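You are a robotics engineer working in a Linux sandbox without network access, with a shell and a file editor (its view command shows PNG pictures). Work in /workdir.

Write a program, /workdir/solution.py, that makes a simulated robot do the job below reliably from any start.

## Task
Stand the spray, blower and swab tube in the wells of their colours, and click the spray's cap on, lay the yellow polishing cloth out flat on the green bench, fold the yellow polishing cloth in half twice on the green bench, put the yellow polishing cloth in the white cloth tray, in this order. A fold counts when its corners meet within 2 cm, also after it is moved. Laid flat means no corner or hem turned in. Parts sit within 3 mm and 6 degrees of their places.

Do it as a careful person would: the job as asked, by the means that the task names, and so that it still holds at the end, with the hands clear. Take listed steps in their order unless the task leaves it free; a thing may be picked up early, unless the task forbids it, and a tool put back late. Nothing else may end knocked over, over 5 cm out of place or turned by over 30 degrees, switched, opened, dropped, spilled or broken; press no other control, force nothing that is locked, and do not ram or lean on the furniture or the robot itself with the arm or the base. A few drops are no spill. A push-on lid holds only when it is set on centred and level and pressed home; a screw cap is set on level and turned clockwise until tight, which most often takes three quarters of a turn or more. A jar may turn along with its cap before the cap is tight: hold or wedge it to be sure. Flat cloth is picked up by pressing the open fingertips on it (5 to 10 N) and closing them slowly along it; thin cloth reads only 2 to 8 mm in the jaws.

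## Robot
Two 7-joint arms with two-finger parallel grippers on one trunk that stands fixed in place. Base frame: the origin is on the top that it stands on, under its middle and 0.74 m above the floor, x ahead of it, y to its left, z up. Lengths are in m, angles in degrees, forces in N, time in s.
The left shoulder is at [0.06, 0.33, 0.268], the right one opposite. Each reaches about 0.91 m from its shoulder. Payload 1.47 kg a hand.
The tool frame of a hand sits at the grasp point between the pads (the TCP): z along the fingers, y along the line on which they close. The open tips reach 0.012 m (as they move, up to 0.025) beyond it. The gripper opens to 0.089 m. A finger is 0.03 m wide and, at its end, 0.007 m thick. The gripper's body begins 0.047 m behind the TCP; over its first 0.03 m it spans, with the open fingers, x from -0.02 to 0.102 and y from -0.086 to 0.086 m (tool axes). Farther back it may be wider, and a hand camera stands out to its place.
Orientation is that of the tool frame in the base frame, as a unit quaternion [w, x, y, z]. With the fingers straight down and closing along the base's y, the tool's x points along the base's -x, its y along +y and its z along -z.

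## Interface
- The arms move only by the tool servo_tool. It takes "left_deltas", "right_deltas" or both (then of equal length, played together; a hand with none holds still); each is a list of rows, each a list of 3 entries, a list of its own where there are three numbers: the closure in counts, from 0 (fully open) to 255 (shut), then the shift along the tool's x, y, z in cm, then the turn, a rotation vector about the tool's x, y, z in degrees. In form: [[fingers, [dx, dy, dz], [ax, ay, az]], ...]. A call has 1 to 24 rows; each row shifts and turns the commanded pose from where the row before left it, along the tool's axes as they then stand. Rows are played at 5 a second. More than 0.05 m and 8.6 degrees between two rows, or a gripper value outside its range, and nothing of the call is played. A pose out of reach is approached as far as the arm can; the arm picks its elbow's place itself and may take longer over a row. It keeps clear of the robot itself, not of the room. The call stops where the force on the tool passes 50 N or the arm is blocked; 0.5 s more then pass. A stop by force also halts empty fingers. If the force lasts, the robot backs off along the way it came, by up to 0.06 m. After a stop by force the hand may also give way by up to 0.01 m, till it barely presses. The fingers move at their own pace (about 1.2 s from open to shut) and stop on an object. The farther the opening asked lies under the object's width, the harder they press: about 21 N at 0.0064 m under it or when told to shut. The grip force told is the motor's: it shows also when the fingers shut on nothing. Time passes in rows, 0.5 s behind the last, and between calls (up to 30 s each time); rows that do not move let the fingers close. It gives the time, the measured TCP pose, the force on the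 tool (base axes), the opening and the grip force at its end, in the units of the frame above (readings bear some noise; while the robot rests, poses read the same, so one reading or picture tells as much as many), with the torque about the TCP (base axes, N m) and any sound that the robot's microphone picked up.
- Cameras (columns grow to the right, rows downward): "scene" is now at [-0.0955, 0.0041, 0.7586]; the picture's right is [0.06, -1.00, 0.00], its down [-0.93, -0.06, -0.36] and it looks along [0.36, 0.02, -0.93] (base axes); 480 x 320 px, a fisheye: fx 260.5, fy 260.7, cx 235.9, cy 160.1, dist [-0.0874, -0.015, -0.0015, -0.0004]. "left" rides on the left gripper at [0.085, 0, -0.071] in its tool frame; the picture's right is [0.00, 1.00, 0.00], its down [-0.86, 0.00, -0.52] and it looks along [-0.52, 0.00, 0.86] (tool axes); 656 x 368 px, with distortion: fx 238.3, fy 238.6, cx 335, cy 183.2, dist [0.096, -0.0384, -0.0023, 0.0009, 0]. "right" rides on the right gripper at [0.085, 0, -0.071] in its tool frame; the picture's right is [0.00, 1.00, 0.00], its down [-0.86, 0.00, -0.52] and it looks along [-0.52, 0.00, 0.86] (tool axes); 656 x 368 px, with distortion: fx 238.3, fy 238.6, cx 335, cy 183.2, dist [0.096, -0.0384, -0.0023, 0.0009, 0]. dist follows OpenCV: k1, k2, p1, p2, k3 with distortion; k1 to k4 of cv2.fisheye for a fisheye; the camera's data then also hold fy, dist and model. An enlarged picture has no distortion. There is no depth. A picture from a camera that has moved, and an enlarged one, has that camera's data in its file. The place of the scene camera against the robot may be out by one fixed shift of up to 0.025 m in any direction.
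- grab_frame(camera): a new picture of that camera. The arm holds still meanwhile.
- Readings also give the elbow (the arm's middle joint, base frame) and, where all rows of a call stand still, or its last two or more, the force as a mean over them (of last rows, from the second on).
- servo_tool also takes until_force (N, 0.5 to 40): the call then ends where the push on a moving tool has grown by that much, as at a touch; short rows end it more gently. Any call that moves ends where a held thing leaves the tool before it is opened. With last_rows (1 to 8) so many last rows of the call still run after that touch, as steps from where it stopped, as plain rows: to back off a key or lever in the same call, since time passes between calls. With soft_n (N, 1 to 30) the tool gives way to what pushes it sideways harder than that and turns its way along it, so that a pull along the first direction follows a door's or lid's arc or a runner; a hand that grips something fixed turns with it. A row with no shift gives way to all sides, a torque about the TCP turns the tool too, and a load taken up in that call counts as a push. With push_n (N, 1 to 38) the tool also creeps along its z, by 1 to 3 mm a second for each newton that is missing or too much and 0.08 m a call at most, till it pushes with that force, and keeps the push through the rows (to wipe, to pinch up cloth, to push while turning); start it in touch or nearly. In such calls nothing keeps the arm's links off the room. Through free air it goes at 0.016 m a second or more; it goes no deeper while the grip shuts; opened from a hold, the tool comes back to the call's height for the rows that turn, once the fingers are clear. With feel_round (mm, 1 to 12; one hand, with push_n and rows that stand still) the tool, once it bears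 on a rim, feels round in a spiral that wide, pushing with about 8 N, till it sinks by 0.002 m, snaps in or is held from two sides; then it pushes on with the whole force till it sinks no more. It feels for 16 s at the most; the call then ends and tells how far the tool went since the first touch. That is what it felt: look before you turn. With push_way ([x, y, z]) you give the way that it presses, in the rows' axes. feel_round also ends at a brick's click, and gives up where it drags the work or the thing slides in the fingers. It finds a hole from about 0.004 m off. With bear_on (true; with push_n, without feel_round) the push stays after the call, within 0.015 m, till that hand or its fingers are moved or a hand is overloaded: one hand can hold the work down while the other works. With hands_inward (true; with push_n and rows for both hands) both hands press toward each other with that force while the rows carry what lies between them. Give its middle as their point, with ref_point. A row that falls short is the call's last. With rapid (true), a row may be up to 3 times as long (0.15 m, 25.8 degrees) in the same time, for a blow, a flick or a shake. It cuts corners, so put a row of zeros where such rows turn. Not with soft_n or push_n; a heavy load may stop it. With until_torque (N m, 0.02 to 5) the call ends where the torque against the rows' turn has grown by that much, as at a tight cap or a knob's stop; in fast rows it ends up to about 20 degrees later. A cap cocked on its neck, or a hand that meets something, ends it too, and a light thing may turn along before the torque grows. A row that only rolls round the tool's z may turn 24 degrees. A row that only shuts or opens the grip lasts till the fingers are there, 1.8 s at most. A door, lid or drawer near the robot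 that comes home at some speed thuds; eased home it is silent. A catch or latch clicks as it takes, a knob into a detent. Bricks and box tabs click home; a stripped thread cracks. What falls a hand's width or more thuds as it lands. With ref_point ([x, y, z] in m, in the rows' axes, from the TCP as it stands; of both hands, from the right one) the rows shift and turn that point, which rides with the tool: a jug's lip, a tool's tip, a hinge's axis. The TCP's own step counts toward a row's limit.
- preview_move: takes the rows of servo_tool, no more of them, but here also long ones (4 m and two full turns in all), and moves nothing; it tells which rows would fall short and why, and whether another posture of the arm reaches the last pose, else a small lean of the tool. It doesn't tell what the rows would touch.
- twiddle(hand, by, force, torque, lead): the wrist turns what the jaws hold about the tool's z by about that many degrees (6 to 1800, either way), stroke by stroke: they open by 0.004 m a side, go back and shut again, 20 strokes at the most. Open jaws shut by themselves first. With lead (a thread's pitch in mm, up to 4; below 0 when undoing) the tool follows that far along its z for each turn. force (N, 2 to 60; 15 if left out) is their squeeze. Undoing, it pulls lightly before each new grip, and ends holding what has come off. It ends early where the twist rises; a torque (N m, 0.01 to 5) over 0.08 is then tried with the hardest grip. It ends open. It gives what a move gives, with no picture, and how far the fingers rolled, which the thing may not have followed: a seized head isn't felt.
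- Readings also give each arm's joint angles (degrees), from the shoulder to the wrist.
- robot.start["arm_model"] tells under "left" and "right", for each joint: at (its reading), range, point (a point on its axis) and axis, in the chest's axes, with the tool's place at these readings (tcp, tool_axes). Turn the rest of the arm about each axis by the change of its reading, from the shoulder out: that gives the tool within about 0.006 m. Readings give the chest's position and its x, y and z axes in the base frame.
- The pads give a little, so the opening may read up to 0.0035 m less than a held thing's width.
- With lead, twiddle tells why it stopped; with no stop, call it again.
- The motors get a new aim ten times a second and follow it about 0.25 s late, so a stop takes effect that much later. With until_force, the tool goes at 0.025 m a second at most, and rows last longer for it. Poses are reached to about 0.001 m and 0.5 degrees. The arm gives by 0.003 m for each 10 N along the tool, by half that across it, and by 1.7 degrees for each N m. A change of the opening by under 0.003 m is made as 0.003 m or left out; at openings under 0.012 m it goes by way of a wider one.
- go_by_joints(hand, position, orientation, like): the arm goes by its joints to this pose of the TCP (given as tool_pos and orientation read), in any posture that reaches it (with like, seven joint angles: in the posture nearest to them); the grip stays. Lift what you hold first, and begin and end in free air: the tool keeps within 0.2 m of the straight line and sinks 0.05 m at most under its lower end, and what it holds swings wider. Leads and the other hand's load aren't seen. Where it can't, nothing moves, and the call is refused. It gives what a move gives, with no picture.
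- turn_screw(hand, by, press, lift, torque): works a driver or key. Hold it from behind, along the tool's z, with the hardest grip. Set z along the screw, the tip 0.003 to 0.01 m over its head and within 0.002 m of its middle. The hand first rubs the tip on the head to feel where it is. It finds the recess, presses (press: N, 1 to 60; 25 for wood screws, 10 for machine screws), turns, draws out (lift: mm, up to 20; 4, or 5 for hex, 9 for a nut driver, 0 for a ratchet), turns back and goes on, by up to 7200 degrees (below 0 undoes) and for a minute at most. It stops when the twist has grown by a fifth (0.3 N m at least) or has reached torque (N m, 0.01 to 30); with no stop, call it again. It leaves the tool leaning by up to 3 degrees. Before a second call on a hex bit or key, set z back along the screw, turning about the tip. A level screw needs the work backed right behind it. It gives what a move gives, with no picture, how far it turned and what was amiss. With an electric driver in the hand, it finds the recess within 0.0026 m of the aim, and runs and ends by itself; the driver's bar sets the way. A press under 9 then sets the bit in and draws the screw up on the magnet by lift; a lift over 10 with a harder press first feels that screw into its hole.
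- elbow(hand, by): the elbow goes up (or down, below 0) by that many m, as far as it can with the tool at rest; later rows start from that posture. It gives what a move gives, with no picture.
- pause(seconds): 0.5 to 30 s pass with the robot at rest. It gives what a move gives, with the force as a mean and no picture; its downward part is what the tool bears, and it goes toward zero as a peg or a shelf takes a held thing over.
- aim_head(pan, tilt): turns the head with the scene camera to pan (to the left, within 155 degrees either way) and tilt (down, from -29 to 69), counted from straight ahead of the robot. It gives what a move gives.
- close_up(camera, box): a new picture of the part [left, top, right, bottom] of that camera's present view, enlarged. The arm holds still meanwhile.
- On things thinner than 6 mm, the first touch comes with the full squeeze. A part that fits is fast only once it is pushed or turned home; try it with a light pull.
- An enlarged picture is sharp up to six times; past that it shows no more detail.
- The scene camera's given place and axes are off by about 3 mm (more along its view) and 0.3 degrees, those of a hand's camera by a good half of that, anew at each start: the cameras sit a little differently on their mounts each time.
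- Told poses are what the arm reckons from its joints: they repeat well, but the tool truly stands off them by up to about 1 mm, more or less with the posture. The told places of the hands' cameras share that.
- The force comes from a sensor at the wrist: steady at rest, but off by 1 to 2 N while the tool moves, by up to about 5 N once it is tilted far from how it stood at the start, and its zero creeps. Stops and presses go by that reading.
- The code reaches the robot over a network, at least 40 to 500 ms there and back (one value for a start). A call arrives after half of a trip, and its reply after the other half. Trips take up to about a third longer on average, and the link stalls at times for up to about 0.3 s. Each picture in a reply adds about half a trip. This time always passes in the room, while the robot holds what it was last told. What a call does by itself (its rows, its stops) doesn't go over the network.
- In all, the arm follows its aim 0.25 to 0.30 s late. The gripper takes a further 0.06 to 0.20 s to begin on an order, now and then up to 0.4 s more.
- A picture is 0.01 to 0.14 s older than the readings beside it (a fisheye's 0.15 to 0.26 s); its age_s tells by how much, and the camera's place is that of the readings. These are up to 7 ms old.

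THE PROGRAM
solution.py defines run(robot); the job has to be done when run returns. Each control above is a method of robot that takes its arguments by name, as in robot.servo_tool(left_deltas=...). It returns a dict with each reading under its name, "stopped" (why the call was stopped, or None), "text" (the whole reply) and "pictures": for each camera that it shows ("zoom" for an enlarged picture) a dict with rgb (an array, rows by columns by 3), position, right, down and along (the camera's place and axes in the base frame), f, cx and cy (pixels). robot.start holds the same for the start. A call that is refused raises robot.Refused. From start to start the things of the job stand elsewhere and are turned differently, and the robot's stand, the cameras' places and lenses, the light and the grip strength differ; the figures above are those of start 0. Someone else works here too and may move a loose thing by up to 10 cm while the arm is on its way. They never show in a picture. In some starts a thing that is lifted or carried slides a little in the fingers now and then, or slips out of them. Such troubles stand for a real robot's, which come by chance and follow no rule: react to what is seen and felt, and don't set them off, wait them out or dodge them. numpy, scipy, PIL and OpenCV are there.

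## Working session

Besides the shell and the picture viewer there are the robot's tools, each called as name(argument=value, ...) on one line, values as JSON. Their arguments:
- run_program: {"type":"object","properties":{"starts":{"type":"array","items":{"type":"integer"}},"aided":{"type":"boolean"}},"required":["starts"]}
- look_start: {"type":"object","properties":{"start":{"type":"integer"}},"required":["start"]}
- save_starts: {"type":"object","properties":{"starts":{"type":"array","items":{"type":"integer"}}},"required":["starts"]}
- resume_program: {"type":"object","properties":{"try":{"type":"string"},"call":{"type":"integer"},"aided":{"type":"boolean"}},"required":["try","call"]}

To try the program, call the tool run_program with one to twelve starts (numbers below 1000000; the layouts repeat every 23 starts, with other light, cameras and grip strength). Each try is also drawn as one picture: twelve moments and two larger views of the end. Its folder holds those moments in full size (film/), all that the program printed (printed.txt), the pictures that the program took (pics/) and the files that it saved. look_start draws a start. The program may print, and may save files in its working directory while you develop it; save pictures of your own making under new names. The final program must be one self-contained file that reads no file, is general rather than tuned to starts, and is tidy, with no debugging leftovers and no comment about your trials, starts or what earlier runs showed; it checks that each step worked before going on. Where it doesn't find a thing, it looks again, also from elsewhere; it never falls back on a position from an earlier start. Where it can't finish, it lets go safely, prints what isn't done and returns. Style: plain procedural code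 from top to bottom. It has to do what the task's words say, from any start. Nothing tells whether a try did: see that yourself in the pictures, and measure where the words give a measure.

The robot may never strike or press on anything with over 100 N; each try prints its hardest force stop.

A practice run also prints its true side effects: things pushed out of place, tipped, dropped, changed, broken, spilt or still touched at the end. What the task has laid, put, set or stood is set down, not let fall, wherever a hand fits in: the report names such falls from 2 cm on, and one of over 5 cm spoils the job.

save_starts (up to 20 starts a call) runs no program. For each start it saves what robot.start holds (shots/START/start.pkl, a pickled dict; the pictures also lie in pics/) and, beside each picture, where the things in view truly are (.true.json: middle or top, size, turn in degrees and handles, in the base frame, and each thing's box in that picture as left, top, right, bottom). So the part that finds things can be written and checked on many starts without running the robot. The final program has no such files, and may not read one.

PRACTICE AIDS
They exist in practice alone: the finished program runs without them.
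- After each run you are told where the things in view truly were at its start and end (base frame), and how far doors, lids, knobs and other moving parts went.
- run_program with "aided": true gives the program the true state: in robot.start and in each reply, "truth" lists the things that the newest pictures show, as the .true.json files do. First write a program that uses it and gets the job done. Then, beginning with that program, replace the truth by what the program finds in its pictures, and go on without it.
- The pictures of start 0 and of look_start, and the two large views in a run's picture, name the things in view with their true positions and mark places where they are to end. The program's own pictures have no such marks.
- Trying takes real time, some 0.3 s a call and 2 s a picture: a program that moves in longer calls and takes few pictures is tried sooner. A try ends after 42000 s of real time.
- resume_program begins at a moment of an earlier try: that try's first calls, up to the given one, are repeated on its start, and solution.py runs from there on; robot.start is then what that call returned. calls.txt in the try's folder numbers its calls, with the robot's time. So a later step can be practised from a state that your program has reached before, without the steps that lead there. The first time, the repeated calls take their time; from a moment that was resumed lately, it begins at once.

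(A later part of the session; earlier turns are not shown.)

run_program(starts=[118,119,120,121,123,125,126,127,128,129,145,147])

```text
start 118: the program ran to its end; ended at 687 s after 299 calls; force stops 0; side effects: none; picture: runs/097_start118/film.png
truly, at the start (base frame, m): cleaner spray middle [0.374, -0.37, 0.055], turned 68.0 degrees; dust blower middle [0.547, -0.373, 0.063], turned 29.0 degrees; swab tube middle [0.453, -0.38, 0.045], turned 74.0 degrees; spray cap middle [0.191, -0.333, 0.015], turned 112.0 degrees; yellow polishing cloth middle [0.308, 0.209, 0.018], its own corners [[0.354, 0.169, 0.001], [0.425, 0.195, 0.016], [0.244, 0.293, 0.001], [0.226, 0.107, 0.001]], 25% lying open; green bench top [0.21, 0.0, 0.0], turned 90.0 degrees; white cloth tray top [0.43, -0.22, 0.004], turned 90.0 degrees; white cloth tray middle [0.43, -0.22, 0.013], turned 90.0 degrees
truly, at the end (base frame, m): cleaner spray middle [0.24, -0.249, 0.06], turned 68.0 degrees; dust blower middle [0.241, -0.186, 0.068], turned 29.0 degrees; swab tube middle [0.24, -0.126, 0.05], turned 104.0 degrees; spray cap middle [0.24, -0.249, 0.106], turned 128.0 degrees; yellow polishing cloth middle [0.432, -0.218, 0.008], its own corners [[0.52, -0.288, 0.011], [0.522, -0.289, 0.009], [0.521, -0.291, 0.006], [0.521, -0.286, 0.005]], 25% lying open; green bench top [0.21, 0.0, 0.0], turned 90.0 degrees; white cloth tray top [0.43, -0.22, 0.004], turned 90.0 degrees; red test lead middle [0.258, 0.61, 0.003]; red plug middle [0.131, 0.584, 0.006], turned 90.0 degrees; yellow test lead middle [0.258, 0.726, 0.003]; red plug middle [0.131, 0.636, 0.006], turned 90.0 degrees; yellow plug middle [0.134, 0.7, 0.006], turned 90.0 degrees; white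 cloth tray middle [0.43, -0.22, 0.013], turned 90.0 degrees; yellow plug middle [0.134, 0.752, 0.006], turned 90.0 degrees

start 119: the program ran to its end; ended at 2748 s after 1343 calls; force stops 0; side effects: none; picture: runs/097_start119/film.png
truly, at the start (base frame, m): cleaner spray middle [0.206, -0.367, 0.055], turned 13.0 degrees; dust blower middle [0.444, -0.379, 0.063], turned -36.0 degrees; swab tube middle [0.188, -0.285, 0.045], turned -39.0 degrees; spray cap middle [0.548, -0.372, 0.015], turned 70.0 degrees; yellow polishing cloth middle [0.316, 0.126, 0.017], its own corners [[0.398, 0.088, 0.001], [0.425, 0.158, 0.005], [0.233, 0.17, 0.002], [0.275, 0.018, 0.001]], 26% lying open; green bench top [0.21, 0.0, 0.0], turned 90.0 degrees; white cloth tray top [0.43, -0.22, 0.004], turned 90.0 degrees; white cloth tray middle [0.43, -0.22, 0.013], turned 90.0 degrees
truly, at the end (base frame, m): cleaner spray middle [0.241, -0.249, 0.06], turned 28.0 degrees; dust blower middle [0.24, -0.186, 0.068], turned -35.0 degrees; swab tube middle [0.24, -0.124, 0.05], turned 97.0 degrees; spray cap middle [0.241, -0.249, 0.106], turned 40.0 degrees; yellow polishing cloth middle [0.439, -0.223, 0.009], its own corners [[0.532, -0.288, 0.005], [0.53, -0.286, 0.009], [0.53, -0.293, 0.008], [0.522, -0.293, 0.02]], 26% lying open; green bench top [0.21, 0.0, 0.0], turned 90.0 degrees; white cloth tray top [0.43, -0.22, 0.004], turned 90.0 degrees; red test lead middle [0.258, 0.61, 0.003]; red plug middle [0.131, 0.584, 0.006], turned 90.0 degrees; yellow test lead middle [0.258, 0.726, 0.003]; red plug middle [0.131, 0.636, 0.006], turned 90.0 degrees; yellow plug middle [0.134, 0.7, 0.006], turned 90.0 degrees; white cloth tray middle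 [0.43, -0.22, 0.013], turned 90.0 degrees; yellow plug middle [0.134, 0.752, 0.006], turned 90.0 degrees

start 120: the program ran to its end; ended at 908 s after 468 calls; force stops 0; side effects: none; picture: runs/097_start120/film.png
truly, at the start (base frame, m): cleaner spray middle [0.353, -0.315, 0.055], turned 83.0 degrees; dust blower middle [0.189, -0.307, 0.063], turned 161.0 degrees; swab tube middle [0.276, -0.327, 0.045], turned -108.0 degrees; spray cap middle [0.098, -0.135, 0.015], turned -118.0 degrees; yellow polishing cloth middle [0.328, 0.218, 0.021], its own corners [[0.363, 0.17, 0.001], [0.43, 0.197, 0.02], [0.275, 0.28, 0.003], [0.275, 0.119, 0.001]], 22% lying open; green bench top [0.21, 0.05, 0.0], turned 90.0 degrees; white cloth tray top [0.43, -0.17, 0.004], turned 90.0 degrees; white cloth tray middle [0.43, -0.17, 0.013], turned 90.0 degrees
truly, at the end (base frame, m): cleaner spray middle [0.241, -0.199, 0.06], turned 83.0 degrees; dust blower middle [0.241, -0.135, 0.068], turned 163.0 degrees; swab tube middle [0.24, -0.076, 0.05], turned -48.0 degrees; spray cap middle [0.241, -0.199, 0.106], turned -118.0 degrees; yellow polishing cloth middle [0.434, -0.168, 0.009], its own corners [[0.523, -0.238, 0.012], [0.514, -0.239, 0.022], [0.524, -0.238, 0.009], [0.522, -0.239, 0.01]], 26% lying open; green bench top [0.21, 0.05, 0.0], turned 90.0 degrees; white cloth tray top [0.43, -0.17, 0.004], turned 90.0 degrees; red test lead middle [0.258, 0.66, 0.003]; red plug middle [0.131, 0.634, 0.006], turned 90.0 degrees; red plug middle [0.131, 0.686, 0.006], turned 90.0 degrees; yellow test lead middle [0.258, 0.776, 0.003]; yellow plug middle [0.134, 0.75, 0.006], turned 90.0 degrees; white cloth tray middle [0.43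, -0.17, 0.013], turned 90.0 degrees; yellow plug middle [0.134, 0.802, 0.006], turned 90.0 degrees

start 121: the program ran to its end; ended at 447 s after 234 calls; force stops 0; side effects: none; picture: runs/097_start121/film.png
truly, at the start (base frame, m): cleaner spray middle [0.263, -0.387, 0.055], turned 149.0 degrees; dust blower middle [0.416, -0.375, 0.063], turned 36.0 degrees; swab tube middle [0.543, -0.376, 0.045], turned 139.0 degrees; spray cap middle [0.155, -0.214, 0.015], turned -44.0 degrees; yellow polishing cloth middle [0.298, 0.138, 0.019], its own corners [[0.346, 0.118, 0.001], [0.392, 0.181, 0.006], [0.191, 0.151, 0.003], [0.254, 0.013, 0.001]], 25% lying open; green bench top [0.21, 0.0, 0.0], turned 90.0 degrees; white cloth tray top [0.43, -0.22, 0.004], turned 90.0 degrees; white cloth tray middle [0.43, -0.22, 0.013], turned 90.0 degrees
truly, at the end (base frame, m): cleaner spray middle [0.239, -0.251, 0.06], turned 164.0 degrees; dust blower middle [0.24, -0.185, 0.068], turned 36.0 degrees; swab tube middle [0.24, -0.126, 0.05], turned 169.0 degrees; spray cap middle [0.155, -0.214, 0.015], turned -44.0 degrees; yellow polishing cloth middle [0.43, -0.222, 0.008], its own corners [[0.519, -0.296, 0.008], [0.516, -0.293, 0.014], [0.52, -0.289, 0.005], [0.519, -0.288, 0.007]], 27% lying open; green bench top [0.21, 0.0, 0.0], turned 90.0 degrees; white cloth tray top [0.43, -0.22, 0.004], turned 90.0 degrees; red test lead middle [0.258, 0.61, 0.003]; red plug middle [0.131, 0.584, 0.006], turned 90.0 degrees; yellow test lead middle [0.258, 0.726, 0.003]; red plug middle [0.131, 0.636, 0.006], turned 90.0 degrees; yellow plug middle [0.134, 0.7, 0.006], turned 90.0 degrees; white cloth tray middle [0.43, -0.22, 0.013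], turned 90.0 degrees; yellow plug middle [0.134, 0.752, 0.006], turned 90.0 degrees
Not done: putting the cap in its place, as there is no room to grip the cap.

start 123: the program ran to its end; ended at 681 s after 326 calls; force stops 0; side effects: none; picture: runs/097_start123/film.png
truly, at the start (base frame, m): cleaner spray middle [0.206, -0.312, 0.055], turned 63.0 degrees; dust blower middle [0.328, -0.324, 0.063], turned -52.0 degrees; swab tube middle [0.465, -0.325, 0.045], turned -62.0 degrees; spray cap middle [0.138, -0.251, 0.015], turned 120.0 degrees; yellow polishing cloth middle [0.368, 0.213, 0.02], its own corners [[0.439, 0.17, 0.001], [0.473, 0.241, 0.009], [0.273, 0.253, 0.001], [0.362, 0.115, 0.001]], 23% lying open; green bench top [0.21, 0.05, 0.0], turned 90.0 degrees; white cloth tray top [0.43, -0.17, 0.004], turned 90.0 degrees; white cloth tray middle [0.43, -0.17, 0.013], turned 90.0 degrees
truly, at the end (base frame, m): cleaner spray middle [0.241, -0.199, 0.06], turned 63.0 degrees; dust blower middle [0.239, -0.136, 0.068], turned -53.0 degrees; swab tube middle [0.241, -0.075, 0.05], turned -32.0 degrees; spray cap middle [0.241, -0.199, 0.106], turned 120.0 degrees; yellow polishing cloth middle [0.435, -0.172, 0.008], its own corners [[0.525, -0.239, 0.01], [0.523, -0.242, 0.009], [0.526, -0.241, 0.008], [0.523, -0.241, 0.005]], 27% lying open; green bench top [0.21, 0.05, 0.0], turned 90.0 degrees; white cloth tray top [0.43, -0.17, 0.004], turned 90.0 degrees; red test lead middle [0.258, 0.66, 0.003]; red plug middle [0.131, 0.634, 0.006], turned 90.0 degrees; red plug middle [0.131, 0.686, 0.006], turned 90.0 degrees; yellow test lead middle [0.258, 0.776, 0.003]; yellow plug middle [0.134, 0.75, 0.006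], turned 90.0 degrees; white cloth tray middle [0.43, -0.17, 0.013], turned 90.0 degrees; yellow plug middle [0.134, 0.802, 0.006], turned 90.0 degrees

start 125: the program ran to its end; ended at 2304 s after 1100 calls; force stops 1, the hardest at 55 N; side effects: none; picture: runs/097_start125/film.png
truly, at the start (base frame, m): cleaner spray middle [0.314, -0.363, 0.055], turned -35.0 degrees; dust blower middle [0.551, -0.38, 0.063], turned -41.0 degrees; swab tube middle [0.482, -0.378, 0.045], turned -113.0 degrees; spray cap middle [0.38, -0.385, 0.015], turned -95.0 degrees; yellow polishing cloth middle [0.341, 0.171, 0.017], its own corners [[0.399, 0.141, 0.001], [0.453, 0.197, 0.004], [0.281, 0.252, 0.001], [0.294, 0.036, 0.002]], 26% lying open; green bench top [0.21, 0.0, 0.0], turned 90.0 degrees; white cloth tray top [0.43, -0.22, 0.004], turned 90.0 degrees; white cloth tray middle [0.43, -0.22, 0.013], turned 90.0 degrees
truly, at the end (base frame, m): cleaner spray middle [0.241, -0.25, 0.06], turned -35.0 degrees; dust blower middle [0.241, -0.187, 0.068], turned -41.0 degrees; swab tube middle [0.241, -0.125, 0.05], turned -83.0 degrees; spray cap middle [0.241, -0.25, 0.106], turned -95.0 degrees; yellow polishing cloth middle [0.434, -0.22, 0.009], its own corners [[0.525, -0.29, 0.014], [0.521, -0.29, 0.015], [0.526, -0.288, 0.005], [0.524, -0.286, 0.007]], 26% lying open; green bench top [0.21, 0.0, 0.0], turned 90.0 degrees; white cloth tray top [0.43, -0.22, 0.004], turned 90.0 degrees; red test lead middle [0.258, 0.61, 0.003]; red plug middle [0.131, 0.584, 0.006], turned 90.0 degrees; yellow test lead middle [0.258, 0.726, 0.003]; red plug middle [0.131, 0.636, 0.006], turned 90.0 degrees; yellow plug middle [0.134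, 0.7, 0.006], turned 90.0 degrees; white cloth tray middle [0.43, -0.22, 0.013], turned 90.0 degrees; yellow plug middle [0.134, 0.752, 0.006], turned 90.0 degrees

start 126: the program ran to its end; ended at 456 s after 264 calls; force stops 0; side effects: none; picture: runs/097_start126/film.png
truly, at the start (base frame, m): cleaner spray middle [0.148, -0.198, 0.055], turned -83.0 degrees; dust blower middle [0.388, -0.385, 0.063], turned 18.0 degrees; swab tube middle [0.521, -0.367, 0.045], turned -135.0 degrees; spray cap middle [0.249, -0.336, 0.015], turned 31.0 degrees; yellow polishing cloth middle [0.281, 0.202, 0.02], its own corners [[0.322, 0.179, 0.001], [0.372, 0.235, 0.018], [0.233, 0.18, 0.024], [0.256, 0.075, 0.001]], 21% lying open; green bench top [0.21, 0.0, 0.0], turned 90.0 degrees; white cloth tray top [0.43, -0.22, 0.004], turned 90.0 degrees; white cloth tray middle [0.43, -0.22, 0.013], turned 90.0 degrees
truly, at the end (base frame, m): cleaner spray middle [0.24, -0.25, 0.06], turned -84.0 degrees; dust blower middle [0.241, -0.186, 0.068], turned 18.0 degrees; swab tube middle [0.241, -0.125, 0.05], turned -120.0 degrees; spray cap middle [0.24, -0.25, 0.106], turned 33.0 degrees; yellow polishing cloth middle [0.433, -0.221, 0.008], its own corners [[0.526, -0.292, 0.008], [0.519, -0.295, 0.014], [0.524, -0.289, 0.005], [0.524, -0.289, 0.007]], 27% lying open; green bench top [0.21, 0.0, 0.0], turned 90.0 degrees; white cloth tray top [0.43, -0.22, 0.004], turned 90.0 degrees; red test lead middle [0.258, 0.61, 0.003]; red plug middle [0.131, 0.584, 0.006], turned 90.0 degrees; yellow test lead middle [0.258, 0.726, 0.003]; red plug middle [0.131, 0.636, 0.006], turned 90.0 degrees; yellow plug middle [0.134, 0.7, 0.006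], turned 90.0 degrees; white cloth tray middle [0.43, -0.22, 0.013], turned 90.0 degrees; yellow plug middle [0.134, 0.752, 0.006], turned 90.0 degrees

start 127: the program ran to its end; ended at 1065 s after 547 calls; force stops 0; side effects: none; picture: runs/097_start127/film.png
truly, at the start (base frame, m): cleaner spray middle [0.241, -0.262, 0.055], turned 45.0 degrees; dust blower middle [0.027, -0.126, 0.063], turned -64.0 degrees; swab tube middle [0.388, -0.328, 0.045], turned 174.0 degrees; spray cap middle [0.553, -0.341, 0.015], turned 82.0 degrees; yellow polishing cloth middle [0.362, 0.184, 0.019], its own corners [[0.398, 0.154, 0.001], [0.467, 0.185, 0.015], [0.318, 0.245, 0.001], [0.305, 0.075, 0.001]], 22% lying open; green bench top [0.21, 0.05, 0.0], turned 90.0 degrees; white cloth tray top [0.43, -0.17, 0.004], turned 90.0 degrees; white cloth tray middle [0.43, -0.17, 0.013], turned 90.0 degrees
truly, at the end (base frame, m): cleaner spray middle [0.24, -0.2, 0.06], turned 55.0 degrees; dust blower middle [0.241, -0.136, 0.068], turned -65.0 degrees; swab tube middle [0.24, -0.075, 0.05], turned -156.0 degrees; spray cap middle [0.553, -0.341, 0.015], turned 82.0 degrees; yellow polishing cloth middle [0.431, -0.171, 0.008], its own corners [[0.522, -0.238, 0.005], [0.504, -0.227, 0.006], [0.52, -0.241, 0.02], [0.522, -0.241, 0.005]], 26% lying open; green bench top [0.21, 0.05, 0.0], turned 90.0 degrees; white cloth tray top [0.43, -0.17, 0.004], turned 90.0 degrees; red test lead middle [0.258, 0.66, 0.003]; red plug middle [0.131, 0.634, 0.006], turned 90.0 degrees; red plug middle [0.131, 0.686, 0.006], turned 90.0 degrees; yellow test lead middle [0.258, 0.776, 0.003]; yellow plug middle [0.134, 0.75, 0.006], turned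 90.0 degrees; white cloth tray middle [0.43, -0.17, 0.013], turned 90.0 degrees; yellow plug middle [0.134, 0.802, 0.006], turned 90.0 degrees
Not done: putting the spray in its place, as there is no room to grip the spray.
Not done: putting the cap in its place, as the spray is not in its well.

start 128: the program ran to its end; ended at 582 s after 301 calls; force stops 0; side effects: none; picture: runs/097_start128/film.png
truly, at the start (base frame, m): cleaner spray middle [0.143, -0.244, 0.055], turned 142.0 degrees; dust blower middle [0.244, -0.405, 0.063], turned -87.0 degrees; swab tube middle [0.5, -0.373, 0.045], turned -116.0 degrees; spray cap middle [0.353, -0.387, 0.015], turned -30.0 degrees; yellow polishing cloth middle [0.266, 0.172, 0.018], its own corners [[0.313, 0.148, 0.001], [0.369, 0.2, 0.018], [0.167, 0.227, 0.002], [0.212, 0.079, 0.001]], 22% lying open; green bench top [0.21, 0.0, 0.0], turned 90.0 degrees; white cloth tray top [0.43, -0.22, 0.004], turned 90.0 degrees; white cloth tray middle [0.43, -0.22, 0.013], turned 90.0 degrees
truly, at the end (base frame, m): cleaner spray middle [0.241, -0.251, 0.06], turned 141.0 degrees; dust blower middle [0.24, -0.187, 0.068], turned -70.0 degrees; swab tube middle [0.24, -0.124, 0.05], turned -86.0 degrees; spray cap middle [0.241, -0.251, 0.106], turned -31.0 degrees; yellow polishing cloth middle [0.435, -0.222, 0.008], its own corners [[0.523, -0.294, 0.01], [0.524, -0.293, 0.008], [0.526, -0.287, 0.007], [0.526, -0.288, 0.005]], 27% lying open; green bench top [0.21, 0.0, 0.0], turned 90.0 degrees; white cloth tray top [0.43, -0.22, 0.004], turned 90.0 degrees; red test lead middle [0.258, 0.61, 0.003]; red plug middle [0.131, 0.584, 0.006], turned 90.0 degrees; yellow test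 lead middle [0.258, 0.726, 0.003]; red plug middle [0.131, 0.636, 0.006], turned 90.0 degrees; yellow plug middle [0.134, 0.7, 0.006], turned 90.0 degrees; white cloth tray middle [0.43, -0.22, 0.013], turned 90.0 degrees; yellow plug middle [0.134, 0.752, 0.006], turned 90.0 degrees

start 129: the program ran to its end; ended at 590 s after 349 calls; force stops 0; side effects: pl cap on the floor; pl blower on the floor; picture: runs/097_start129/film.png
truly, at the start (base frame, m): cleaner spray middle [0.127, -0.211, 0.055], turned -165.0 degrees; dust blower middle [0.343, -0.366, 0.063], turned 5.0 degrees; swab tube middle [0.248, -0.36, 0.045], turned -144.0 degrees; spray cap middle [0.407, -0.37, 0.015], turned -148.0 degrees; yellow polishing cloth middle [0.314, 0.152, 0.018], its own corners [[0.354, 0.1, 0.001], [0.425, 0.128, 0.012], [0.229, 0.239, 0.001], [0.23, 0.05, 0.001]], 25% lying open; green bench top [0.21, 0.0, 0.0], turned 90.0 degrees; white cloth tray top [0.43, -0.22, 0.004], turned 90.0 degrees; white cloth tray middle [0.43, -0.22, 0.013], turned 90.0 degrees
truly, at the end (base frame, m): cleaner spray middle [0.24, -0.25, 0.06], turned -165.0 degrees; dust blower middle [0.314, -0.887, -0.718], turned -150.0 degrees; swab tube middle [0.24, -0.124, 0.05], turned -144.0 degrees; yellow polishing cloth middle [0.436, -0.22, 0.008], its own corners [[0.525, -0.291, 0.006], [0.524, -0.288, 0.005], [0.522, -0.291, 0.01], [0.524, -0.291, 0.008]], 26% lying open; green bench top [0.21, 0.0, 0.0], turned 90.0 degrees; white cloth tray top [0.43, -0.22, 0.004], turned 90.0 degrees; red test lead middle [0.258, 0.61, 0.003]; red plug middle [0.131, 0.584, 0.006], turned 90.0 degrees; yellow test lead middle [0.258, 0.726, 0.003];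 red plug middle [0.131, 0.636, 0.006], turned 90.0 degrees; yellow plug middle [0.134, 0.7, 0.006], turned 90.0 degrees; white cloth tray middle [0.43, -0.22, 0.013], turned 90.0 degrees; yellow plug middle [0.134, 0.752, 0.006], turned 90.0 degrees
Not done: putting the blower in its place, as the blower was not found.
Not done: putting the cap in its place, as the cap was not found.

start 145: the program ran to its end; ended at 1262 s after 656 calls; force stops 0; side effects: none; picture: runs/097_start145/film.png
truly, at the start (base frame, m): cleaner spray middle [0.22, -0.389, 0.055], turned -165.0 degrees; dust blower middle [0.318, -0.434, 0.063], turned 100.0 degrees; swab tube middle [0.41, -0.426, 0.045], turned -177.0 degrees; spray cap middle [0.473, -0.419, 0.015], turned -123.0 degrees; yellow polishing cloth middle [0.186, 0.088, 0.017], its own corners [[0.227, 0.045, 0.001], [0.296, 0.068, 0.018], [0.121, 0.181, 0.002], [0.093, -0.009, 0.001]], 26% lying open; green bench top [0.16, -0.05, 0.0], turned 90.0 degrees; white cloth tray top [0.38, -0.27, 0.004], turned 90.0 degrees; white cloth tray middle [0.38, -0.27, 0.013], turned 90.0 degrees
truly, at the end (base frame, m): cleaner spray middle [0.191, -0.3, 0.06], turned -165.0 degrees; dust blower middle [0.19, -0.236, 0.068], turned 100.0 degrees; swab tube middle [0.19, -0.176, 0.05], turned -132.0 degrees; spray cap middle [0.191, -0.3, 0.106], turned -78.0 degrees; yellow polishing cloth middle [0.395, -0.271, 0.008], its own corners [[0.478, -0.346, 0.012], [0.479, -0.347, 0.007], [0.484, -0.341, 0.008], [0.48, -0.342, 0.005]], 26% lying open; green bench top [0.16, -0.05, 0.0], turned 90.0 degrees; white cloth tray top [0.38, -0.27, 0.004], turned 90.0 degrees; red test lead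 middle [0.208, 0.56, 0.003]; yellow test lead middle [0.208, 0.676, 0.003]; white cloth tray middle [0.38, -0.27, 0.013], turned 90.0 degrees; red plug middle [0.081, 0.534, 0.006], turned 90.0 degrees; red plug middle [0.081, 0.586, 0.006], turned 90.0 degrees; yellow plug middle [0.084, 0.65, 0.006], turned 90.0 degrees; yellow plug middle [0.084, 0.702, 0.006], turned 90.0 degrees

start 147: the program ran to its end; ended at 1111 s after 574 calls; force stops 0; side effects: none; picture: runs/097_start147/film.png
truly, at the start (base frame, m): cleaner spray middle [0.203, -0.342, 0.055], turned -89.0 degrees; dust blower middle [0.344, -0.393, 0.063], turned -61.0 degrees; swab tube middle [0.261, -0.39, 0.045], turned -66.0 degrees; spray cap middle [0.014, -0.199, 0.015], turned 40.0 degrees; yellow polishing cloth middle [0.216, 0.13, 0.019], its own corners [[0.243, 0.078, 0.001], [0.318, 0.108, 0.011], [0.146, 0.215, 0.003], [0.12, 0.033, 0.001]], 24% lying open; green bench top [0.16, 0.0, 0.0], turned 90.0 degrees; white cloth tray top [0.38, -0.22, 0.004], turned 90.0 degrees; white cloth tray middle [0.38, -0.22, 0.013], turned 90.0 degrees; door lever middle [-0.272, -0.611, 0.281], turned to -0.0 degrees (shut 0.0, open 40.0); door middle [-0.272, -0.9, 0.259], turned to 0.0 degrees (shut 0.0, open 100.0)
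truly, at the end (base frame, m): cleaner spray middle [0.191, -0.25, 0.06], turned -89.0 degrees; dust blower middle [0.191, -0.186, 0.068], turned -61.0 degrees; swab tube middle [0.191, -0.125, 0.05], turned 9.0 degrees; spray cap middle [0.191, -0.25, 0.106], turned 40.0 degrees; yellow polishing cloth middle [0.384, -0.221, 0.008], its own corners [[0.477, -0.29, 0.008], [0.473, -0.289, 0.005], [0.473, -0.289, 0.021], [0.468, -0.29, 0.018]], 26% lying open; green bench top [0.16, 0.0, 0.0], turned 90.0 degrees; white cloth tray top [0.38, -0.22, 0.004], turned 90.0 degrees; red test lead middle [0.208, 0.61, 0.003]; yellow test lead middle [0.208, 0.726, 0.003]; red plug middle [0.081, 0.584, 0.006], turned 90.0 degrees; red plug middle [0.081, 0.636, 0.006], turned 90.0 degrees; white cloth tray middle [0.38, -0.22, 0.013], turned 90.0 degrees; yellow plug middle [0.084, 0.7, 0.006], turned 90.0 degrees; yellow plug middle [0.084, 0.752, 0.006], turned 90.0 degrees
truly, parts that move: door lever turns from 0 (shut) to 40 (open) degrees: -0 at the start, -0 to -0 on the way, -0 at the end; door turns from 0 (shut) to 100 (open) degrees: 0 at the start, 0 to 0 on the way, 0 at the end
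```

```bash
cd /workdir && sed -n 520,1060p solution.py
```

```text
    fits = [fit(picture, lambda v: tray_parts(*v), [*guess[:2], yaw], [0.02, 0.02, 8])
            for guess in (point_under(picture, pixel, 0.015) for pixel in blobs(picture, "white", 3000))
            if in_work_area(guess) for yaw in (0, 45, 90, 135)]
    score, place = best_of(fits)
    return place if score > 0.55 and in_view(picture, tray_parts(*place)[0][1]).all() else None


def without_others(picture, name):
    """A picture without the wells and the other things whose colour could be taken for this one's."""
    parts = [part for colour, middle in state["wells"].items() for part in well_parts(colour, middle)]
    if name == "cap" and "spray" in state["things"]:
        parts += thing_parts("spray", *state["things"]["spray"])
    return blank(picture, parts)


def floor_at(point):
    """The height of what a loose thing rests on there."""
    x, y, yaw = state["tray"]
    if any(norm((point - middle)[:2]) < 0.03 for middle in state["wells"].values()):
        return WELL_FLOOR
    inside = np.all(np.abs((point - [x, y, 0]) @ turn(UP, yaw))[:2] < TRAY_HALF[:2])
    return TRAY_FLOOR if inside else 0.0


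def fit_standing(picture, name, guess, reach=0.008):
    z = floor_at(guess)
    score, found = fit(picture, lambda v: thing_parts(name, at_height(v, z)), guess[:2], [reach] * 2)
    return score, (at_height(found, z), UP)


def fit_lying(picture, name, middle, yaw, reach=0.008):
    thing = THINGS[name]

    def place(v):
        centre = at_height(v, floor_at(middle) + thing["radius"])
        return centre - heading(v[2]) * thing["height"] / 2, heading(v[2])
    score, found = fit(picture, lambda v: thing_parts(name, *place(v)), [*middle[:2], yaw], [reach, reach, 15])
    (foot, axis), (colour, height) = place(found), thing["mark"]
    mark = foot + height * axis + thing["radius"] * unit(cross(cross(axis, picture["position"] - foot), axis))
    return score * (0.7 + 0.3 * sample(picture["colour"][colour], project(picture, [[mark]]))[0, 0]), (foot, axis)


def fit_near(picture, name, place, reach):
    """The score and the place of a thing that stands or lies about as it does in a given place."""
    middle = place[0] + place[1] * THINGS[name]["height"] / 2
    if abs(place[1][2]) > 0.5:
        return fit_standing(picture, name, middle, reach)
    return fit_lying(picture, name, middle, yaw_of(place[1]), reach)


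def find_thing(picture, name):
    """The score and the place of a loose thing's best match in a picture, standing or lying."""
    thing = THINGS[name]
    spots = [(pixel, (profile[0][0] + profile[-1][0]) / 2)
             for pixel in blobs(picture, thing["colour"]) for _, profile in thing["bands"]]
    guesses = [point_under(picture, pixel, height) for pixel, height in spots]
    best = best_of(fit_standing(picture, name, guess) for guess in guesses if in_work_area(guess))
    if best[0] < (0.8 if name == "cap" else 0.6):
        guesses = [(point_under(picture, pixel, thing["radius"]) + heading(yaw) * (thing["height"] / 2 - height), yaw)
                   for pixel, height in spots for yaw in range(0, 360, 20)]
        guesses = [(middle, yaw) for middle, yaw in guesses if in_work_area(middle)]
        guesses.sort(key=lambda guess: -contrast(picture, thing_parts(
            name, guess[0] - heading(guess[1]) * thing["height"] / 2, heading(guess[1])), 4))
        fits = [fit_lying(picture, name, *guess) for guess in guesses[:4]]
        foot, axis = best_of(fits)[1]
        fits += [fit_lying(picture, name, foot + share * thing["height"] * axis, yaw_of(-axis)) for share in (0.3, 0.5)]
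        best = best_of([best] + [(score - 0.08, place) for score, place in fits])
    return best


def end_for_end(name, place):
    return place[0] + THINGS[name]["height"] * place[1], -place[1]


def as_known(name, place):
    """The cap looks the same either way round from afar, so it keeps the way that is known of it."""
    known = state["things"].get(name, place)
    return end_for_end(name, place) if name == "cap" and place[1] @ known[1] < 0 else place


def as_seen(picture, place):
    """The cap's place, the right way round by what an enlarged picture shows of its nearer end: its foot is hollow."""
    foot, axis = place
    sight = unit(picture["position"] - foot)
    end = foot + (sight @ axis > 0) * THINGS["cap"]["height"] * axis
    across = end + np.linspace(-0.012, 0.012, 13)[:, None] * unit(cross(axis, sight))
    light = sample(picture["light"], project(picture, [across]))[0]
    hollow = light[3:-3].mean() < 0.68 * min(light[0], light[-1])
    return end_for_end("cap", place) if abs(sight @ axis) > 0.25 and hollow == (sight @ axis > 0) else place


def spot_things(picture):
    """Notes the place of each loose thing that a picture shows, and returns their names.

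    From some sides a lying thing looks much like a standing or a turned one, so it is then still taken to lie so."""
    seen = []
    for name in THINGS:
        if name not in state["done"]:
            known, cleared = state["things"].get(name), without_others(picture, name)
            score, place = find_thing(cleared, name)
            if known and abs(known[1][2]) < 0.5:
                still = fit_near(cleared, name, known, 0.005)
                score, place = still if still[0] > score - 0.15 else (score, place)
            if score > (0.6 if known and not in_view(picture, thing_points(name, known)).all() else 0.3):
                state["things"][name] = as_known(name, place)
                seen.append(name)
    return seen


def lookouts():
    """Hands and their poses from which, taken together, the whole bench is seen."""
    return [("right", (vec(0.40, -0.27, 0.33), downward(90, 20))),
            ("right", (vec(0.38, -0.20, 0.26), downward(0, -10))),
            ("right", (vec(0.52, -0.36, 0.28), downward(-5, 5))),
            ("right", (vec(0.29, -0.14, 0.26), downward(50, -12))),
            ("right", (vec(0.30, -0.52, 0.26), downward(-50, -15))),
            ("right", (vec(0.45, -0.02, 0.33), downward(20, 15))),
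            ("left", (vec(0.42, 0.20, 0.36), downward(0, 15))),
            ("left", (vec(0.29, 0.14, 0.26), downward(-50, -12)))]


def raise_elbows(hands):
    """Brings up elbows that have drifted aside, lest they swing back to the wall."""
    for hand in hands:
        if abs(reading(hand, "joint angles")[2]) > 12:
            command("elbow", hand=hand, by=0.1)


def rise(hand):
    """Takes a hand up to travel height."""
    pose = pose_of(hand)
    if pose[0][2] < TRAVEL_Z - 0.01:
        raise_elbows([hand])
        glide(*({hand: step} for step in approach(hand, pose)[2::-1]))


def park(hand):
    rise(hand)
    swing(hand, (vec(0.36, 0.52 * SIDE[hand], 0.27), downward(30 * SIDE[hand], -5)))


def send_alone(hand, pose):
    """Takes an empty hand to a pose in free air, with the other hand out of its way."""
    other = HANDS[hand == "left"]
    if pose_of(other)[0][1] * SIDE[other] < 0.4:
        park(other)
    rise(hand)
    swing(hand, pose)


def look_from(hand, pose):
    """Takes a picture from a pose, and notes where it shows the bench's top."""
    state["opening"][hand] = OPEN
    send_alone(hand, pose)
    if reading(hand, "width") < OPEN - 0.003:
        set_opening([hand], OPEN)
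    if hand not in state["mount"]:
        calibrate_camera(hand)
    picture = photograph(hand)
    state["bench"] = state["bench"] | (sample(picture["colour"]["bench"], project(picture, bench_grid(0.005))) > 0.5)
    return picture


def survey_bench():
    """Looks from one place after another until the rack, the tray and the loose things are found."""
    pictures = []
    for lookout in lookouts():
        pictures.append(look_from(*lookout))
        state["wells"] = state["wells"] or find_wells(pictures[-1])
        if state["tray"] is None:
            state["tray"] = find_tray(pictures[-1])
        while pictures and state["wells"] and state["tray"] is not None:
            spot_things(pictures.pop(0))
        if len(state["things"]) == len(THINGS):
            break
    if pictures:
        raise Trouble("the rack or the tray was not found")
    bearing = yaw_of(state["wells"]["red"] - shoulder("right"))
    over = at_height(state["wells"]["red"], TRAVEL_Z) + 0.1 * heading(bearing), downward(bearing, -15)
    picture = look_from("right", unfolded("right", over))
    rings = [points for colour, middle in state["wells"].items() for _, points in well_parts(colour, middle)]
    state["wells"] = find_wells(close_up("right", rings, 20)) or find_wells(picture) or state["wells"]


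def search_for(name):
    for lookout in lookouts():
        if name in spot_things(look_from(*lookout)):
            return
    raise Trouble(f"the {name} was not found")


def bench_posts(but=None):
    """Upright cylinders (x, y, radius, top) that cover what stands on the bench."""
    posts = robot_posts() + [(*middle[:2], WELL_RADIUS[colour], WELL_RIM) for colour, middle in state["wells"].items()]
    x, y, yaw = state["tray"]
    rim = [TRAY_HALF * [a, b, 0] for a in np.linspace(-1, 1, 21) for b in np.linspace(-1, 1, 17)
           if 1 in (abs(a), abs(b))]
    posts += [(*(turn(UP, yaw) @ point + [x, y, 0])[:2], 0.003, TRAY_RIM) for point in rim]
    for name, (foot, axis) in state["things"].items():
        if name != but and axis[2] > 0.5:
            posts += [(*foot[:2], radius, foot[2] + top) for top, radius in THINGS[name]["bulk"]]
        elif name != but:
            posts += [(x, y, radius, z + radius) for x, y, z, radius in thing_spheres(name, (foot, axis))]
    return np.array(posts)


# ---------------------------------------------------------------- standing things in the rack

PAD = 0.01             # from the TCP to the middle of the pads
CAP_SEAT = 0.086       # the height of the cap's foot on the spray
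HOVER = 0.035          # how high a carried thing passes over its goal


def clearance(hand, poses, width, posts, load=(), alone=True):
    """The least gap on the way through poses, below 0 where it is out of easy reach.

    load is a list of spheres (x, y, z, radius) in the tool frame; with alone, the other arm is parked."""
    least, before = 1.0, None
    way = [between(a, b, share) for a, b in zip(poses, poses[1:])
           for share in np.arange(0, 1, 1 / (1 + int(max(norm(b[0] - a[0]) / 0.025, turn_between(a, b) / 12))))]
    for pose in poses[-1:] + way[::-1]:
        easy = posture(hand, pose)
        if easy is None or least <= 0 or (before is not None and np.abs(easy[0] - before).max() > 45):
            return -1.0
        spheres, forearm = hand_spheres(pose, width), link_spheres(easy[2], easy[1])
        carried = [(*(pose[0] + pose[1] @ sphere[:3]), sphere[3]) for sphere in load]
        least = min(least, gap_to_posts(np.vstack([spheres, *carried, forearm[0]]), posts),
                    gap_to_posts(forearm[:3], posts[posts[:, 3] < TRAVEL_Z]) - 0.02,
                    gap_to_posts(spheres, parked_arm(hand) if alone else []),
                    (spheres[:, 2] - spheres[:, 3] + 0.015 * (spheres[:, 3] < 0.01)).min())
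        before = easy[0]
    return least


def grip_of(name, place):
    return THINGS[name]["grip" if place[1][2] > 0.5 else "waist"]


def yaws_for(place):
    """The hand's yaws that suit a standing or a lying thing."""
    return range(-180, 180, 15) if abs(place[1][2]) > 0.5 else [yaw_of(place[1]), yaw_of(-place[1])]


def grip_pose(name, place, yaw, tilt):
    axes = downward(yaw, tilt)
    pads = place[0] + grip_of(name, place)[0] * place[1]
    if name == "blower" and place[1][2] > 0.5:
        return pads - FINGER_REACH * axes[:, 2], axes  # the tips alone bear on its tapering nozzle
    lowest = 0.0165 * np.cos(np.radians(tilt)) + 0.015 * abs(np.sin(np.radians(tilt)))
    pads[2] = max(pads[2], floor_at(pads) + lowest + 0.002)
    return pads - PAD * axes[:, 2], axes


def in_tool(pose, place):
    return (place[0] - pose[0]) @ pose[1], place[1] @ pose[1]


def set_pose(held, place, yaw):
    """The hand's pose that puts a held thing (its place in the tool frame) in a place."""
    tilt = np.arctan2(held[1][0], -held[1][2]) - np.arctan2(place[1] @ heading(yaw), place[1][2])
    axes = downward(yaw, np.degrees(tilt))
    return place[0] - axes @ held[0], axes


def home_of(name):
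    if name == "cap":
        return state["things"]["spray"][0] + CAP_SEAT * UP, UP
    return state["wells"][WELL_OF[name]], UP


def spare_spots(posts):
    """Free spots on the bench, well apart, the handiest first."""
    room = cv2.distanceTransform(np.uint8(state["bench"]), cv2.DIST_L2, 5) * 0.005
    spots, chosen = bench_grid(0.005)[::6, ::6][room[::6, ::6] > 0.04], []
    gaps = [min(gap_to_posts(vec([*spot, 0]), posts), 0.09) for spot in spots]
    order = np.argsort([abs(norm((spot - shoulder("right"))[:2]) - 0.48) + 0.2 * abs(spot[1] + 0.25) - 4 * gap
                        for spot, gap in zip(spots, gaps)])
    for k in order:
        if gaps[k] > 0.04 and spots[k][0] > 0.12 and all(norm(spots[k] - other) > 0.05 for other in chosen):
            chosen.append(spots[k])
    return chosen


def carry_route(hand, name, grip, goal, held, width, posts):
    """The lowest clear way from a grip to a pose just over the goal's rim, or None."""
    foot = goal[0] + goal[1] @ held[0]
    rim = WELL_FLOOR + THINGS["spray"]["height"] if foot[2] > CAP_SEAT else WELL_RIM
    over = shifted(goal, max(rim + HOVER - foot[2], HOVER) * UP)
    lifted = shifted(grip, 0.03 * UP)
    for lift, radius in itertools.product((0.0, 0.025, 0.05, 0.09, 0.12), (0.25, 0.3, 0.36)):
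        z = goal[0][2] - foot[2] + WELL_RIM + HOVER + lift
        first, last = raised(lifted, z), raised(over, z)
        middle = raised(between(first, last, 0.5), last[0][2] - 0.03)
        route = [lifted, unfolded(hand, first, radius - 0.03), unfolded(hand, middle, radius),
                 unfolded(hand, last, min(radius, 0.27)), over]
        if clearance(hand, route[1:], width, posts, thing_spheres(name, held)) > 0.008 \
                and clearance(hand, route[:2], width, posts, thing_spheres(name, held)) > 0.003:
            return route
    return None


def plan_transfer(hand, name, goals, slack):
    """The easiest way to take a thing to one of some places, or None. The jaws open by slack more than it needs."""
    place, posts = state["things"][name], bench_posts(but=name)
    width = grip_of(name, place)[1]
    choices = []

    def cost(pose, opening):
        gap = clearance(hand, approach(hand, pose), opening, posts)
        if gap < 0.003:
            return np.inf
        joints = posture(hand, pose)[0]
        return max(0.02 - gap, 0) / 0.008 + (joints[4] / 60) ** 2 + (joints[6] / 130) ** 2 + ramp(joints[3], 160, 177)

    for tilt in (0, -10, -20, -30, -40, -48, 12) if place[1][2] > 0.5 else (0, -20, -30, -36, 30, 45, 55, 62):
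        puts, pairs = {}, []
        for yaw in yaws_for(place):
            grip = grip_pose(name, place, yaw, tilt)
            if any(gap_to_posts(hand_spheres(grip, width + more), posts) < 0 for more in (0.004, slack / 2)):
                continue  # something else would be caught between the jaws
            held, first = in_tool(grip, place), cost(grip, width + slack)
            kind = tuple(np.round(held[1], 2))
            if first < np.inf and kind not in puts:
                puts[kind] = [(cost(set_pose(held, goal, to), width + 0.014), goal, to)
                              for goal in goals for to in yaws_for(goal)]
            pairs += [(abs(tilt) / 25 + first + second + abs(wrap(yaw - to)) / 180, yaw, tilt, goal, to)
                      for second, goal, to in puts.get(kind, []) if first + second < np.inf]
        choices += sorted(pairs, key=lambda pair: pair[0])[:12]
    for _, yaw, tilt, goal, to in sorted(choices, key=lambda choice: choice[0]):
        grip = grip_pose(name, place, yaw, tilt)
        held = in_tool(grip, place)
        if carry_route(hand, name, grip, set_pose(held, goal, to), held, width, posts):
            return dict(hand=hand, yaw=yaw, tilt=tilt, goal=goal, goal_yaw=to, opening=width + slack)
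    return None


def handy_lies(name, spots, posts):
    """Ways to lay a thing on these spots, such that a slanted grip can then stand it up."""
    thing, places = THINGS[name], []
    for spot, hand, aside in itertools.product(spots, HANDS[::-1], (0, -25, 25)):
        yaw = yaw_of(spot - shoulder(hand)) + aside
        place = spot + heading(yaw) * thing["height"] / 2 + thing["radius"] * UP, -heading(yaw)
        if len(places) < 24 and clearance(hand, approach(hand, grip_pose(name, place, yaw, 55)), 0.075, posts) > 0.006:
            places.append(place)
    return places[::3]


def choose_transfer(name):
    """Plans the way home for a thing; failing that, to stand it on a spare spot or to lay it there more handily."""
    standing, posts = state["things"][name][1][2] > 0.5, bench_posts(but=name)
    spots = [spot for spot in spare_spots(posts) if not standing or norm(spot - state["things"][name][0]) > 0.05]
    upright = [(spot, UP) for spot in spots[:8]]
    aims = ([home_of(name)], upright) if standing else (upright, handy_lies(name, spots, posts))
    for hand, slack, goals in itertools.product(HANDS[::-1], (0.026, 0.01), aims):
        plan = plan_transfer(hand, name, goals, slack)
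        if plan:
            return dict(plan, home=standing and goals is not upright)
    return None


def plan_drag(name):
    """A hand and its poses to straddle a lying thing and drag it toward more room, or None."""
    place, posts = state["things"][name], bench_posts(but=name)
    spheres, (height, width) = np.array(thing_spheres(name, place)), grip_of(name, place)
    spot, bench = place[0] + height * place[1], bench_grid(0.005)[state["bench"]]
    low, high = np.percentile(bench[:, :2], (3, 97), axis=0)

    def room(shift):
        return gap_to_posts(spheres + [*shift, 0], posts)
    shifts = [length * heading(yaw) for length in (0.025, 0.05, 0.08) for yaw in range(0, 360, 15)]
    shifts = [shift for shift in shifts if np.all(low < (spot + shift)[:2]) and np.all((spot + shift)[:2] < high)
              and all(room(share * shift) > min(room(0 * shift), 0.004) - 0.001 for share in (0.1, 0.3, 0.6, 1))]
    shifts.sort(key=lambda shift: 0.1 * norm(spot + shift - [0.4, -0.05, 0]) - min(room(shift), 0.05))
    for hand, shift, tilt, yaw in itertools.product(HANDS[::-1], shifts[:12], (0, -15, 15, -30, -45), yaws_for(place)):
        axes = downward(yaw, tilt)
        pose = spot + (0.4 * width + 0.015 * abs(axes[2, 0])) * UP - FINGER_REACH * axes[:, 2], axes
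        if all(clearance(hand, approach(hand, shifted(pose, share * shift + 0.003 * UP)), 0.6 * width, posts) > 0
               for share in (0, 0.5, 1)):
            return hand, pose, shift
    return None


def drag_clear(name):
    """Drags a lying thing out of a spot where it cannot be gripped."""
    drag = plan_drag(name) if abs(state["things"][name][1][2]) < 0.5 else None
    if drag is None:
        raise Trouble(f"there is no room to grip the {name}")
    hand, pose, shift = drag
    way = approach(hand, pose)
    send_alone(hand, way[0])
    state["opening"][hand] = 0.6 * grip_of(name, state["things"][name])[1]
    move({hand: way[1]}, {hand: shifted(pose, 0.012 * UP)}, step=0.02)
    lower_to(hand, pose)
    play({hand: [shifted(pose_of(hand), share * shift) for share in np.r_[0, np.linspace(0, 1, 16), 1, 1]]},
         push_n=4, push_way=(-UP @ pose[1]).tolist())
    glide({hand: shifted(pose_of(hand), 0.03 * UP)}, step=0.01)
    del state["things"][name]


def refine_place(hand, name, place):
    """A thing's place as an enlarged picture shows it, or None if it is not there."""
    picture = without_others(close_up(hand, thing_points(name, place)), name)
    score, found = fit_near(picture, name, place, 0.003)
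    if score < 0.5:
        score, found = best_of([(score, found), find_thing(picture, name)])
    if score < 0.3:
        return None
    return as_seen(picture, as_known(name, found)) if name == "cap" else found


def has_moved(before, now):
    return norm(now[0] - before[0]) > 0.012 or now[1] @ before[1] < 0.98


def pick_up(name, plan):
    """Grips a thing, looking at it again on the way. Returns the grip's pose, or None if all is not as planned."""
    hand, place = plan["hand"], state["things"][name]
    width = grip_of(name, place)[1]
    way = approach(hand, grip_pose(name, place, plan["yaw"], plan["tilt"]))
    send_alone(hand, way[0])
    if hand not in state["mount"]:
        look_from(hand, way[0])
    state["opening"][hand] = plan["opening"]
    for pose in way[:2]:
        move({hand: pose})
        spot_things(photograph(hand))
        if has_moved(place, state["things"][name]) or clearance(hand, way, plan["opening"], bench_posts(but=name)) < 0:
            return None
    now = refine_place(hand, name, state["things"][name])
    if now is None:
        del state["things"][name]
        return None
    state["things"][name] = now
    if has_moved(place, now):
        return None
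    yaw = min(yaws_for(now), key=lambda yaw: abs(wrap(yaw - plan["yaw"])))
    way = approach(hand, grip_pose(name, now, yaw, plan["tilt"]))
    move({hand: way[2]}, step=0.02)
    if glide({hand: way[3]}, step=0.005, until_force=5):
        return None
    set_opening([hand], 0)
    return way[3] if abs(reading(hand, "width") - width) < 0.007 else None


def press_down(hand, force, over=None, **options):
    """Presses straight down, where the hand is or over a point."""
    position, axes = pose_of(hand)
    pose = at_height(position if over is None else over, position[2]), axes
    play({hand: [pose] * 6}, push_n=force, push_way=(-UP @ axes).tolist(), **options)


def press_till_click(hand, forces):
    """Presses harder and harder till a click is heard, and makes up for the arm's giving way to the side."""
    over = pose_of(hand)[0]
    for force in forces:
        if not state["heard"]:
            press_down(hand, force, over, bear_on=True)


def lower_to(hand, pose):
    """Lowers the held thing till it touches. Returns how far over the pose that was."""
    if not glide({hand: shifted(pose, 0.006 * UP)}, step=0.005, until_force=4):
        glide({hand: shifted(pose, -0.004 * UP)}, step=0.0015, until_force=4)
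    return pose_of(hand)[0][2] - pose[0][2]


def carry(hand, route):
    """Takes the held thing through a route. Returns whether that went well."""
    first, *rest = ({hand: pose} for pose in route)
    return not (glide(first, step=0.015) or rest and glide(*rest, step=0.025))


def line_up(hand, goal, parts):
    """Looks at the well or the spray under the held thing, and moves over it. Returns by how far it was off."""
    picture = close_up(hand, np.vstack([points for _, points in parts]))
    score, off = fit(picture, lambda v: [(colour, points + [*v, 0]) for colour, points in parts], [0, 0], [0.002] * 2)
    off = at_height(off, 0) * (score > 0.2 and norm(off) < 0.004)
    move({hand: raised(shifted(goal, off), pose_of(hand)[0][2])})
    return off


def insert(hand, name, goal, feel):
    """Lowers the held thing into its well, feeling for the way in if told to. Returns whether it went in."""
    goal = shifted(goal, line_up(hand, goal, well_parts(WELL_OF[name], home_of(name)[0])))
    short = lower_to(hand, goal)
    if short > 0.024 and feel:
        press_down(hand, 8, feel_round=6)
    elif 0.006 < short < 0.024:
        lower_to(hand, goal)
    return pose_of(hand)[0][2] - goal[0][2] < 0.02


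def set_cap_on(hand, goal, feel):
    """Sets the held cap on the spray, and presses as hard as the grip allows. Returns whether it went on."""
    foot = state["things"]["spray"][0]
    off = line_up(hand, goal, thing_parts("spray", foot))
    goal, state["things"]["spray"] = shifted(goal, off), (foot + off, UP)
    state["heard"] = ""
    if lower_to(hand, goal) > 0.019 and feel:
        press_down(hand, 8, feel_round=4)
    if pose_of(hand)[0][2] - goal[0][2] < 0.019:
        press_till_click(hand, (10, 16, 22))
    return pose_of(hand)[0][2] - goal[0][2] < 0.009 or bool(state["heard"])


def click_cap(hand):
    """Presses on the cap with shut fingertips, unless it has clicked already."""
    axes = pose_of(hand)[1]
    tip = vec(-0.014 * np.clip(10 * axes[2, 0], -1, 1), 0, FINGER_REACH)
    for _ in range(3):
        if not state["heard"]:
            touch = home_of("cap")[0] + THINGS["cap"]["height"] * UP - axes @ tip, axes
            set_opening([hand], 0)
            move({hand: shifted(touch, 0.02 * UP)}, step=0.02)
            lower_to(hand, touch)
            press_till_click(hand, (10, 16, 22, 28, 33, 38, 38, 38))
            glide({hand: approach(hand, touch)[1]}, step=0.02)
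    if not state["heard"]:
        state["doubts"].append("the cap was pressed on, but no click was heard")


def transfer(name, plan, feel):
    """Takes a thing to the place of a plan, else back to where it was. Returns whether it got there."""
    hand, grip = plan["hand"], pick_up(name, plan)
    place, route = state["things"].get(name), None
    if grip:
        held, width = in_tool(grip, place), grip_of(name, place)[1]
        goal = set_pose(held, plan["goal"], plan["goal_yaw"])
        route = carry_route(hand, name, grip, goal, held, width, bench_posts(but=name))
    if route is None:
        set_opening([hand], max(reading(hand, "width") + 0.014, state["opening"][hand], 0.04))
        return False
    there = carry(hand, route)
    if there and plan["home"]:
        there = set_cap_on(hand, goal, feel) if name == "cap" else insert(hand, name, goal, feel)
    elif there:
        lower_to(hand, goal)
    if reading(hand, "width") < 0.002:
        del state["things"][name]
        return False
    if not there:
```

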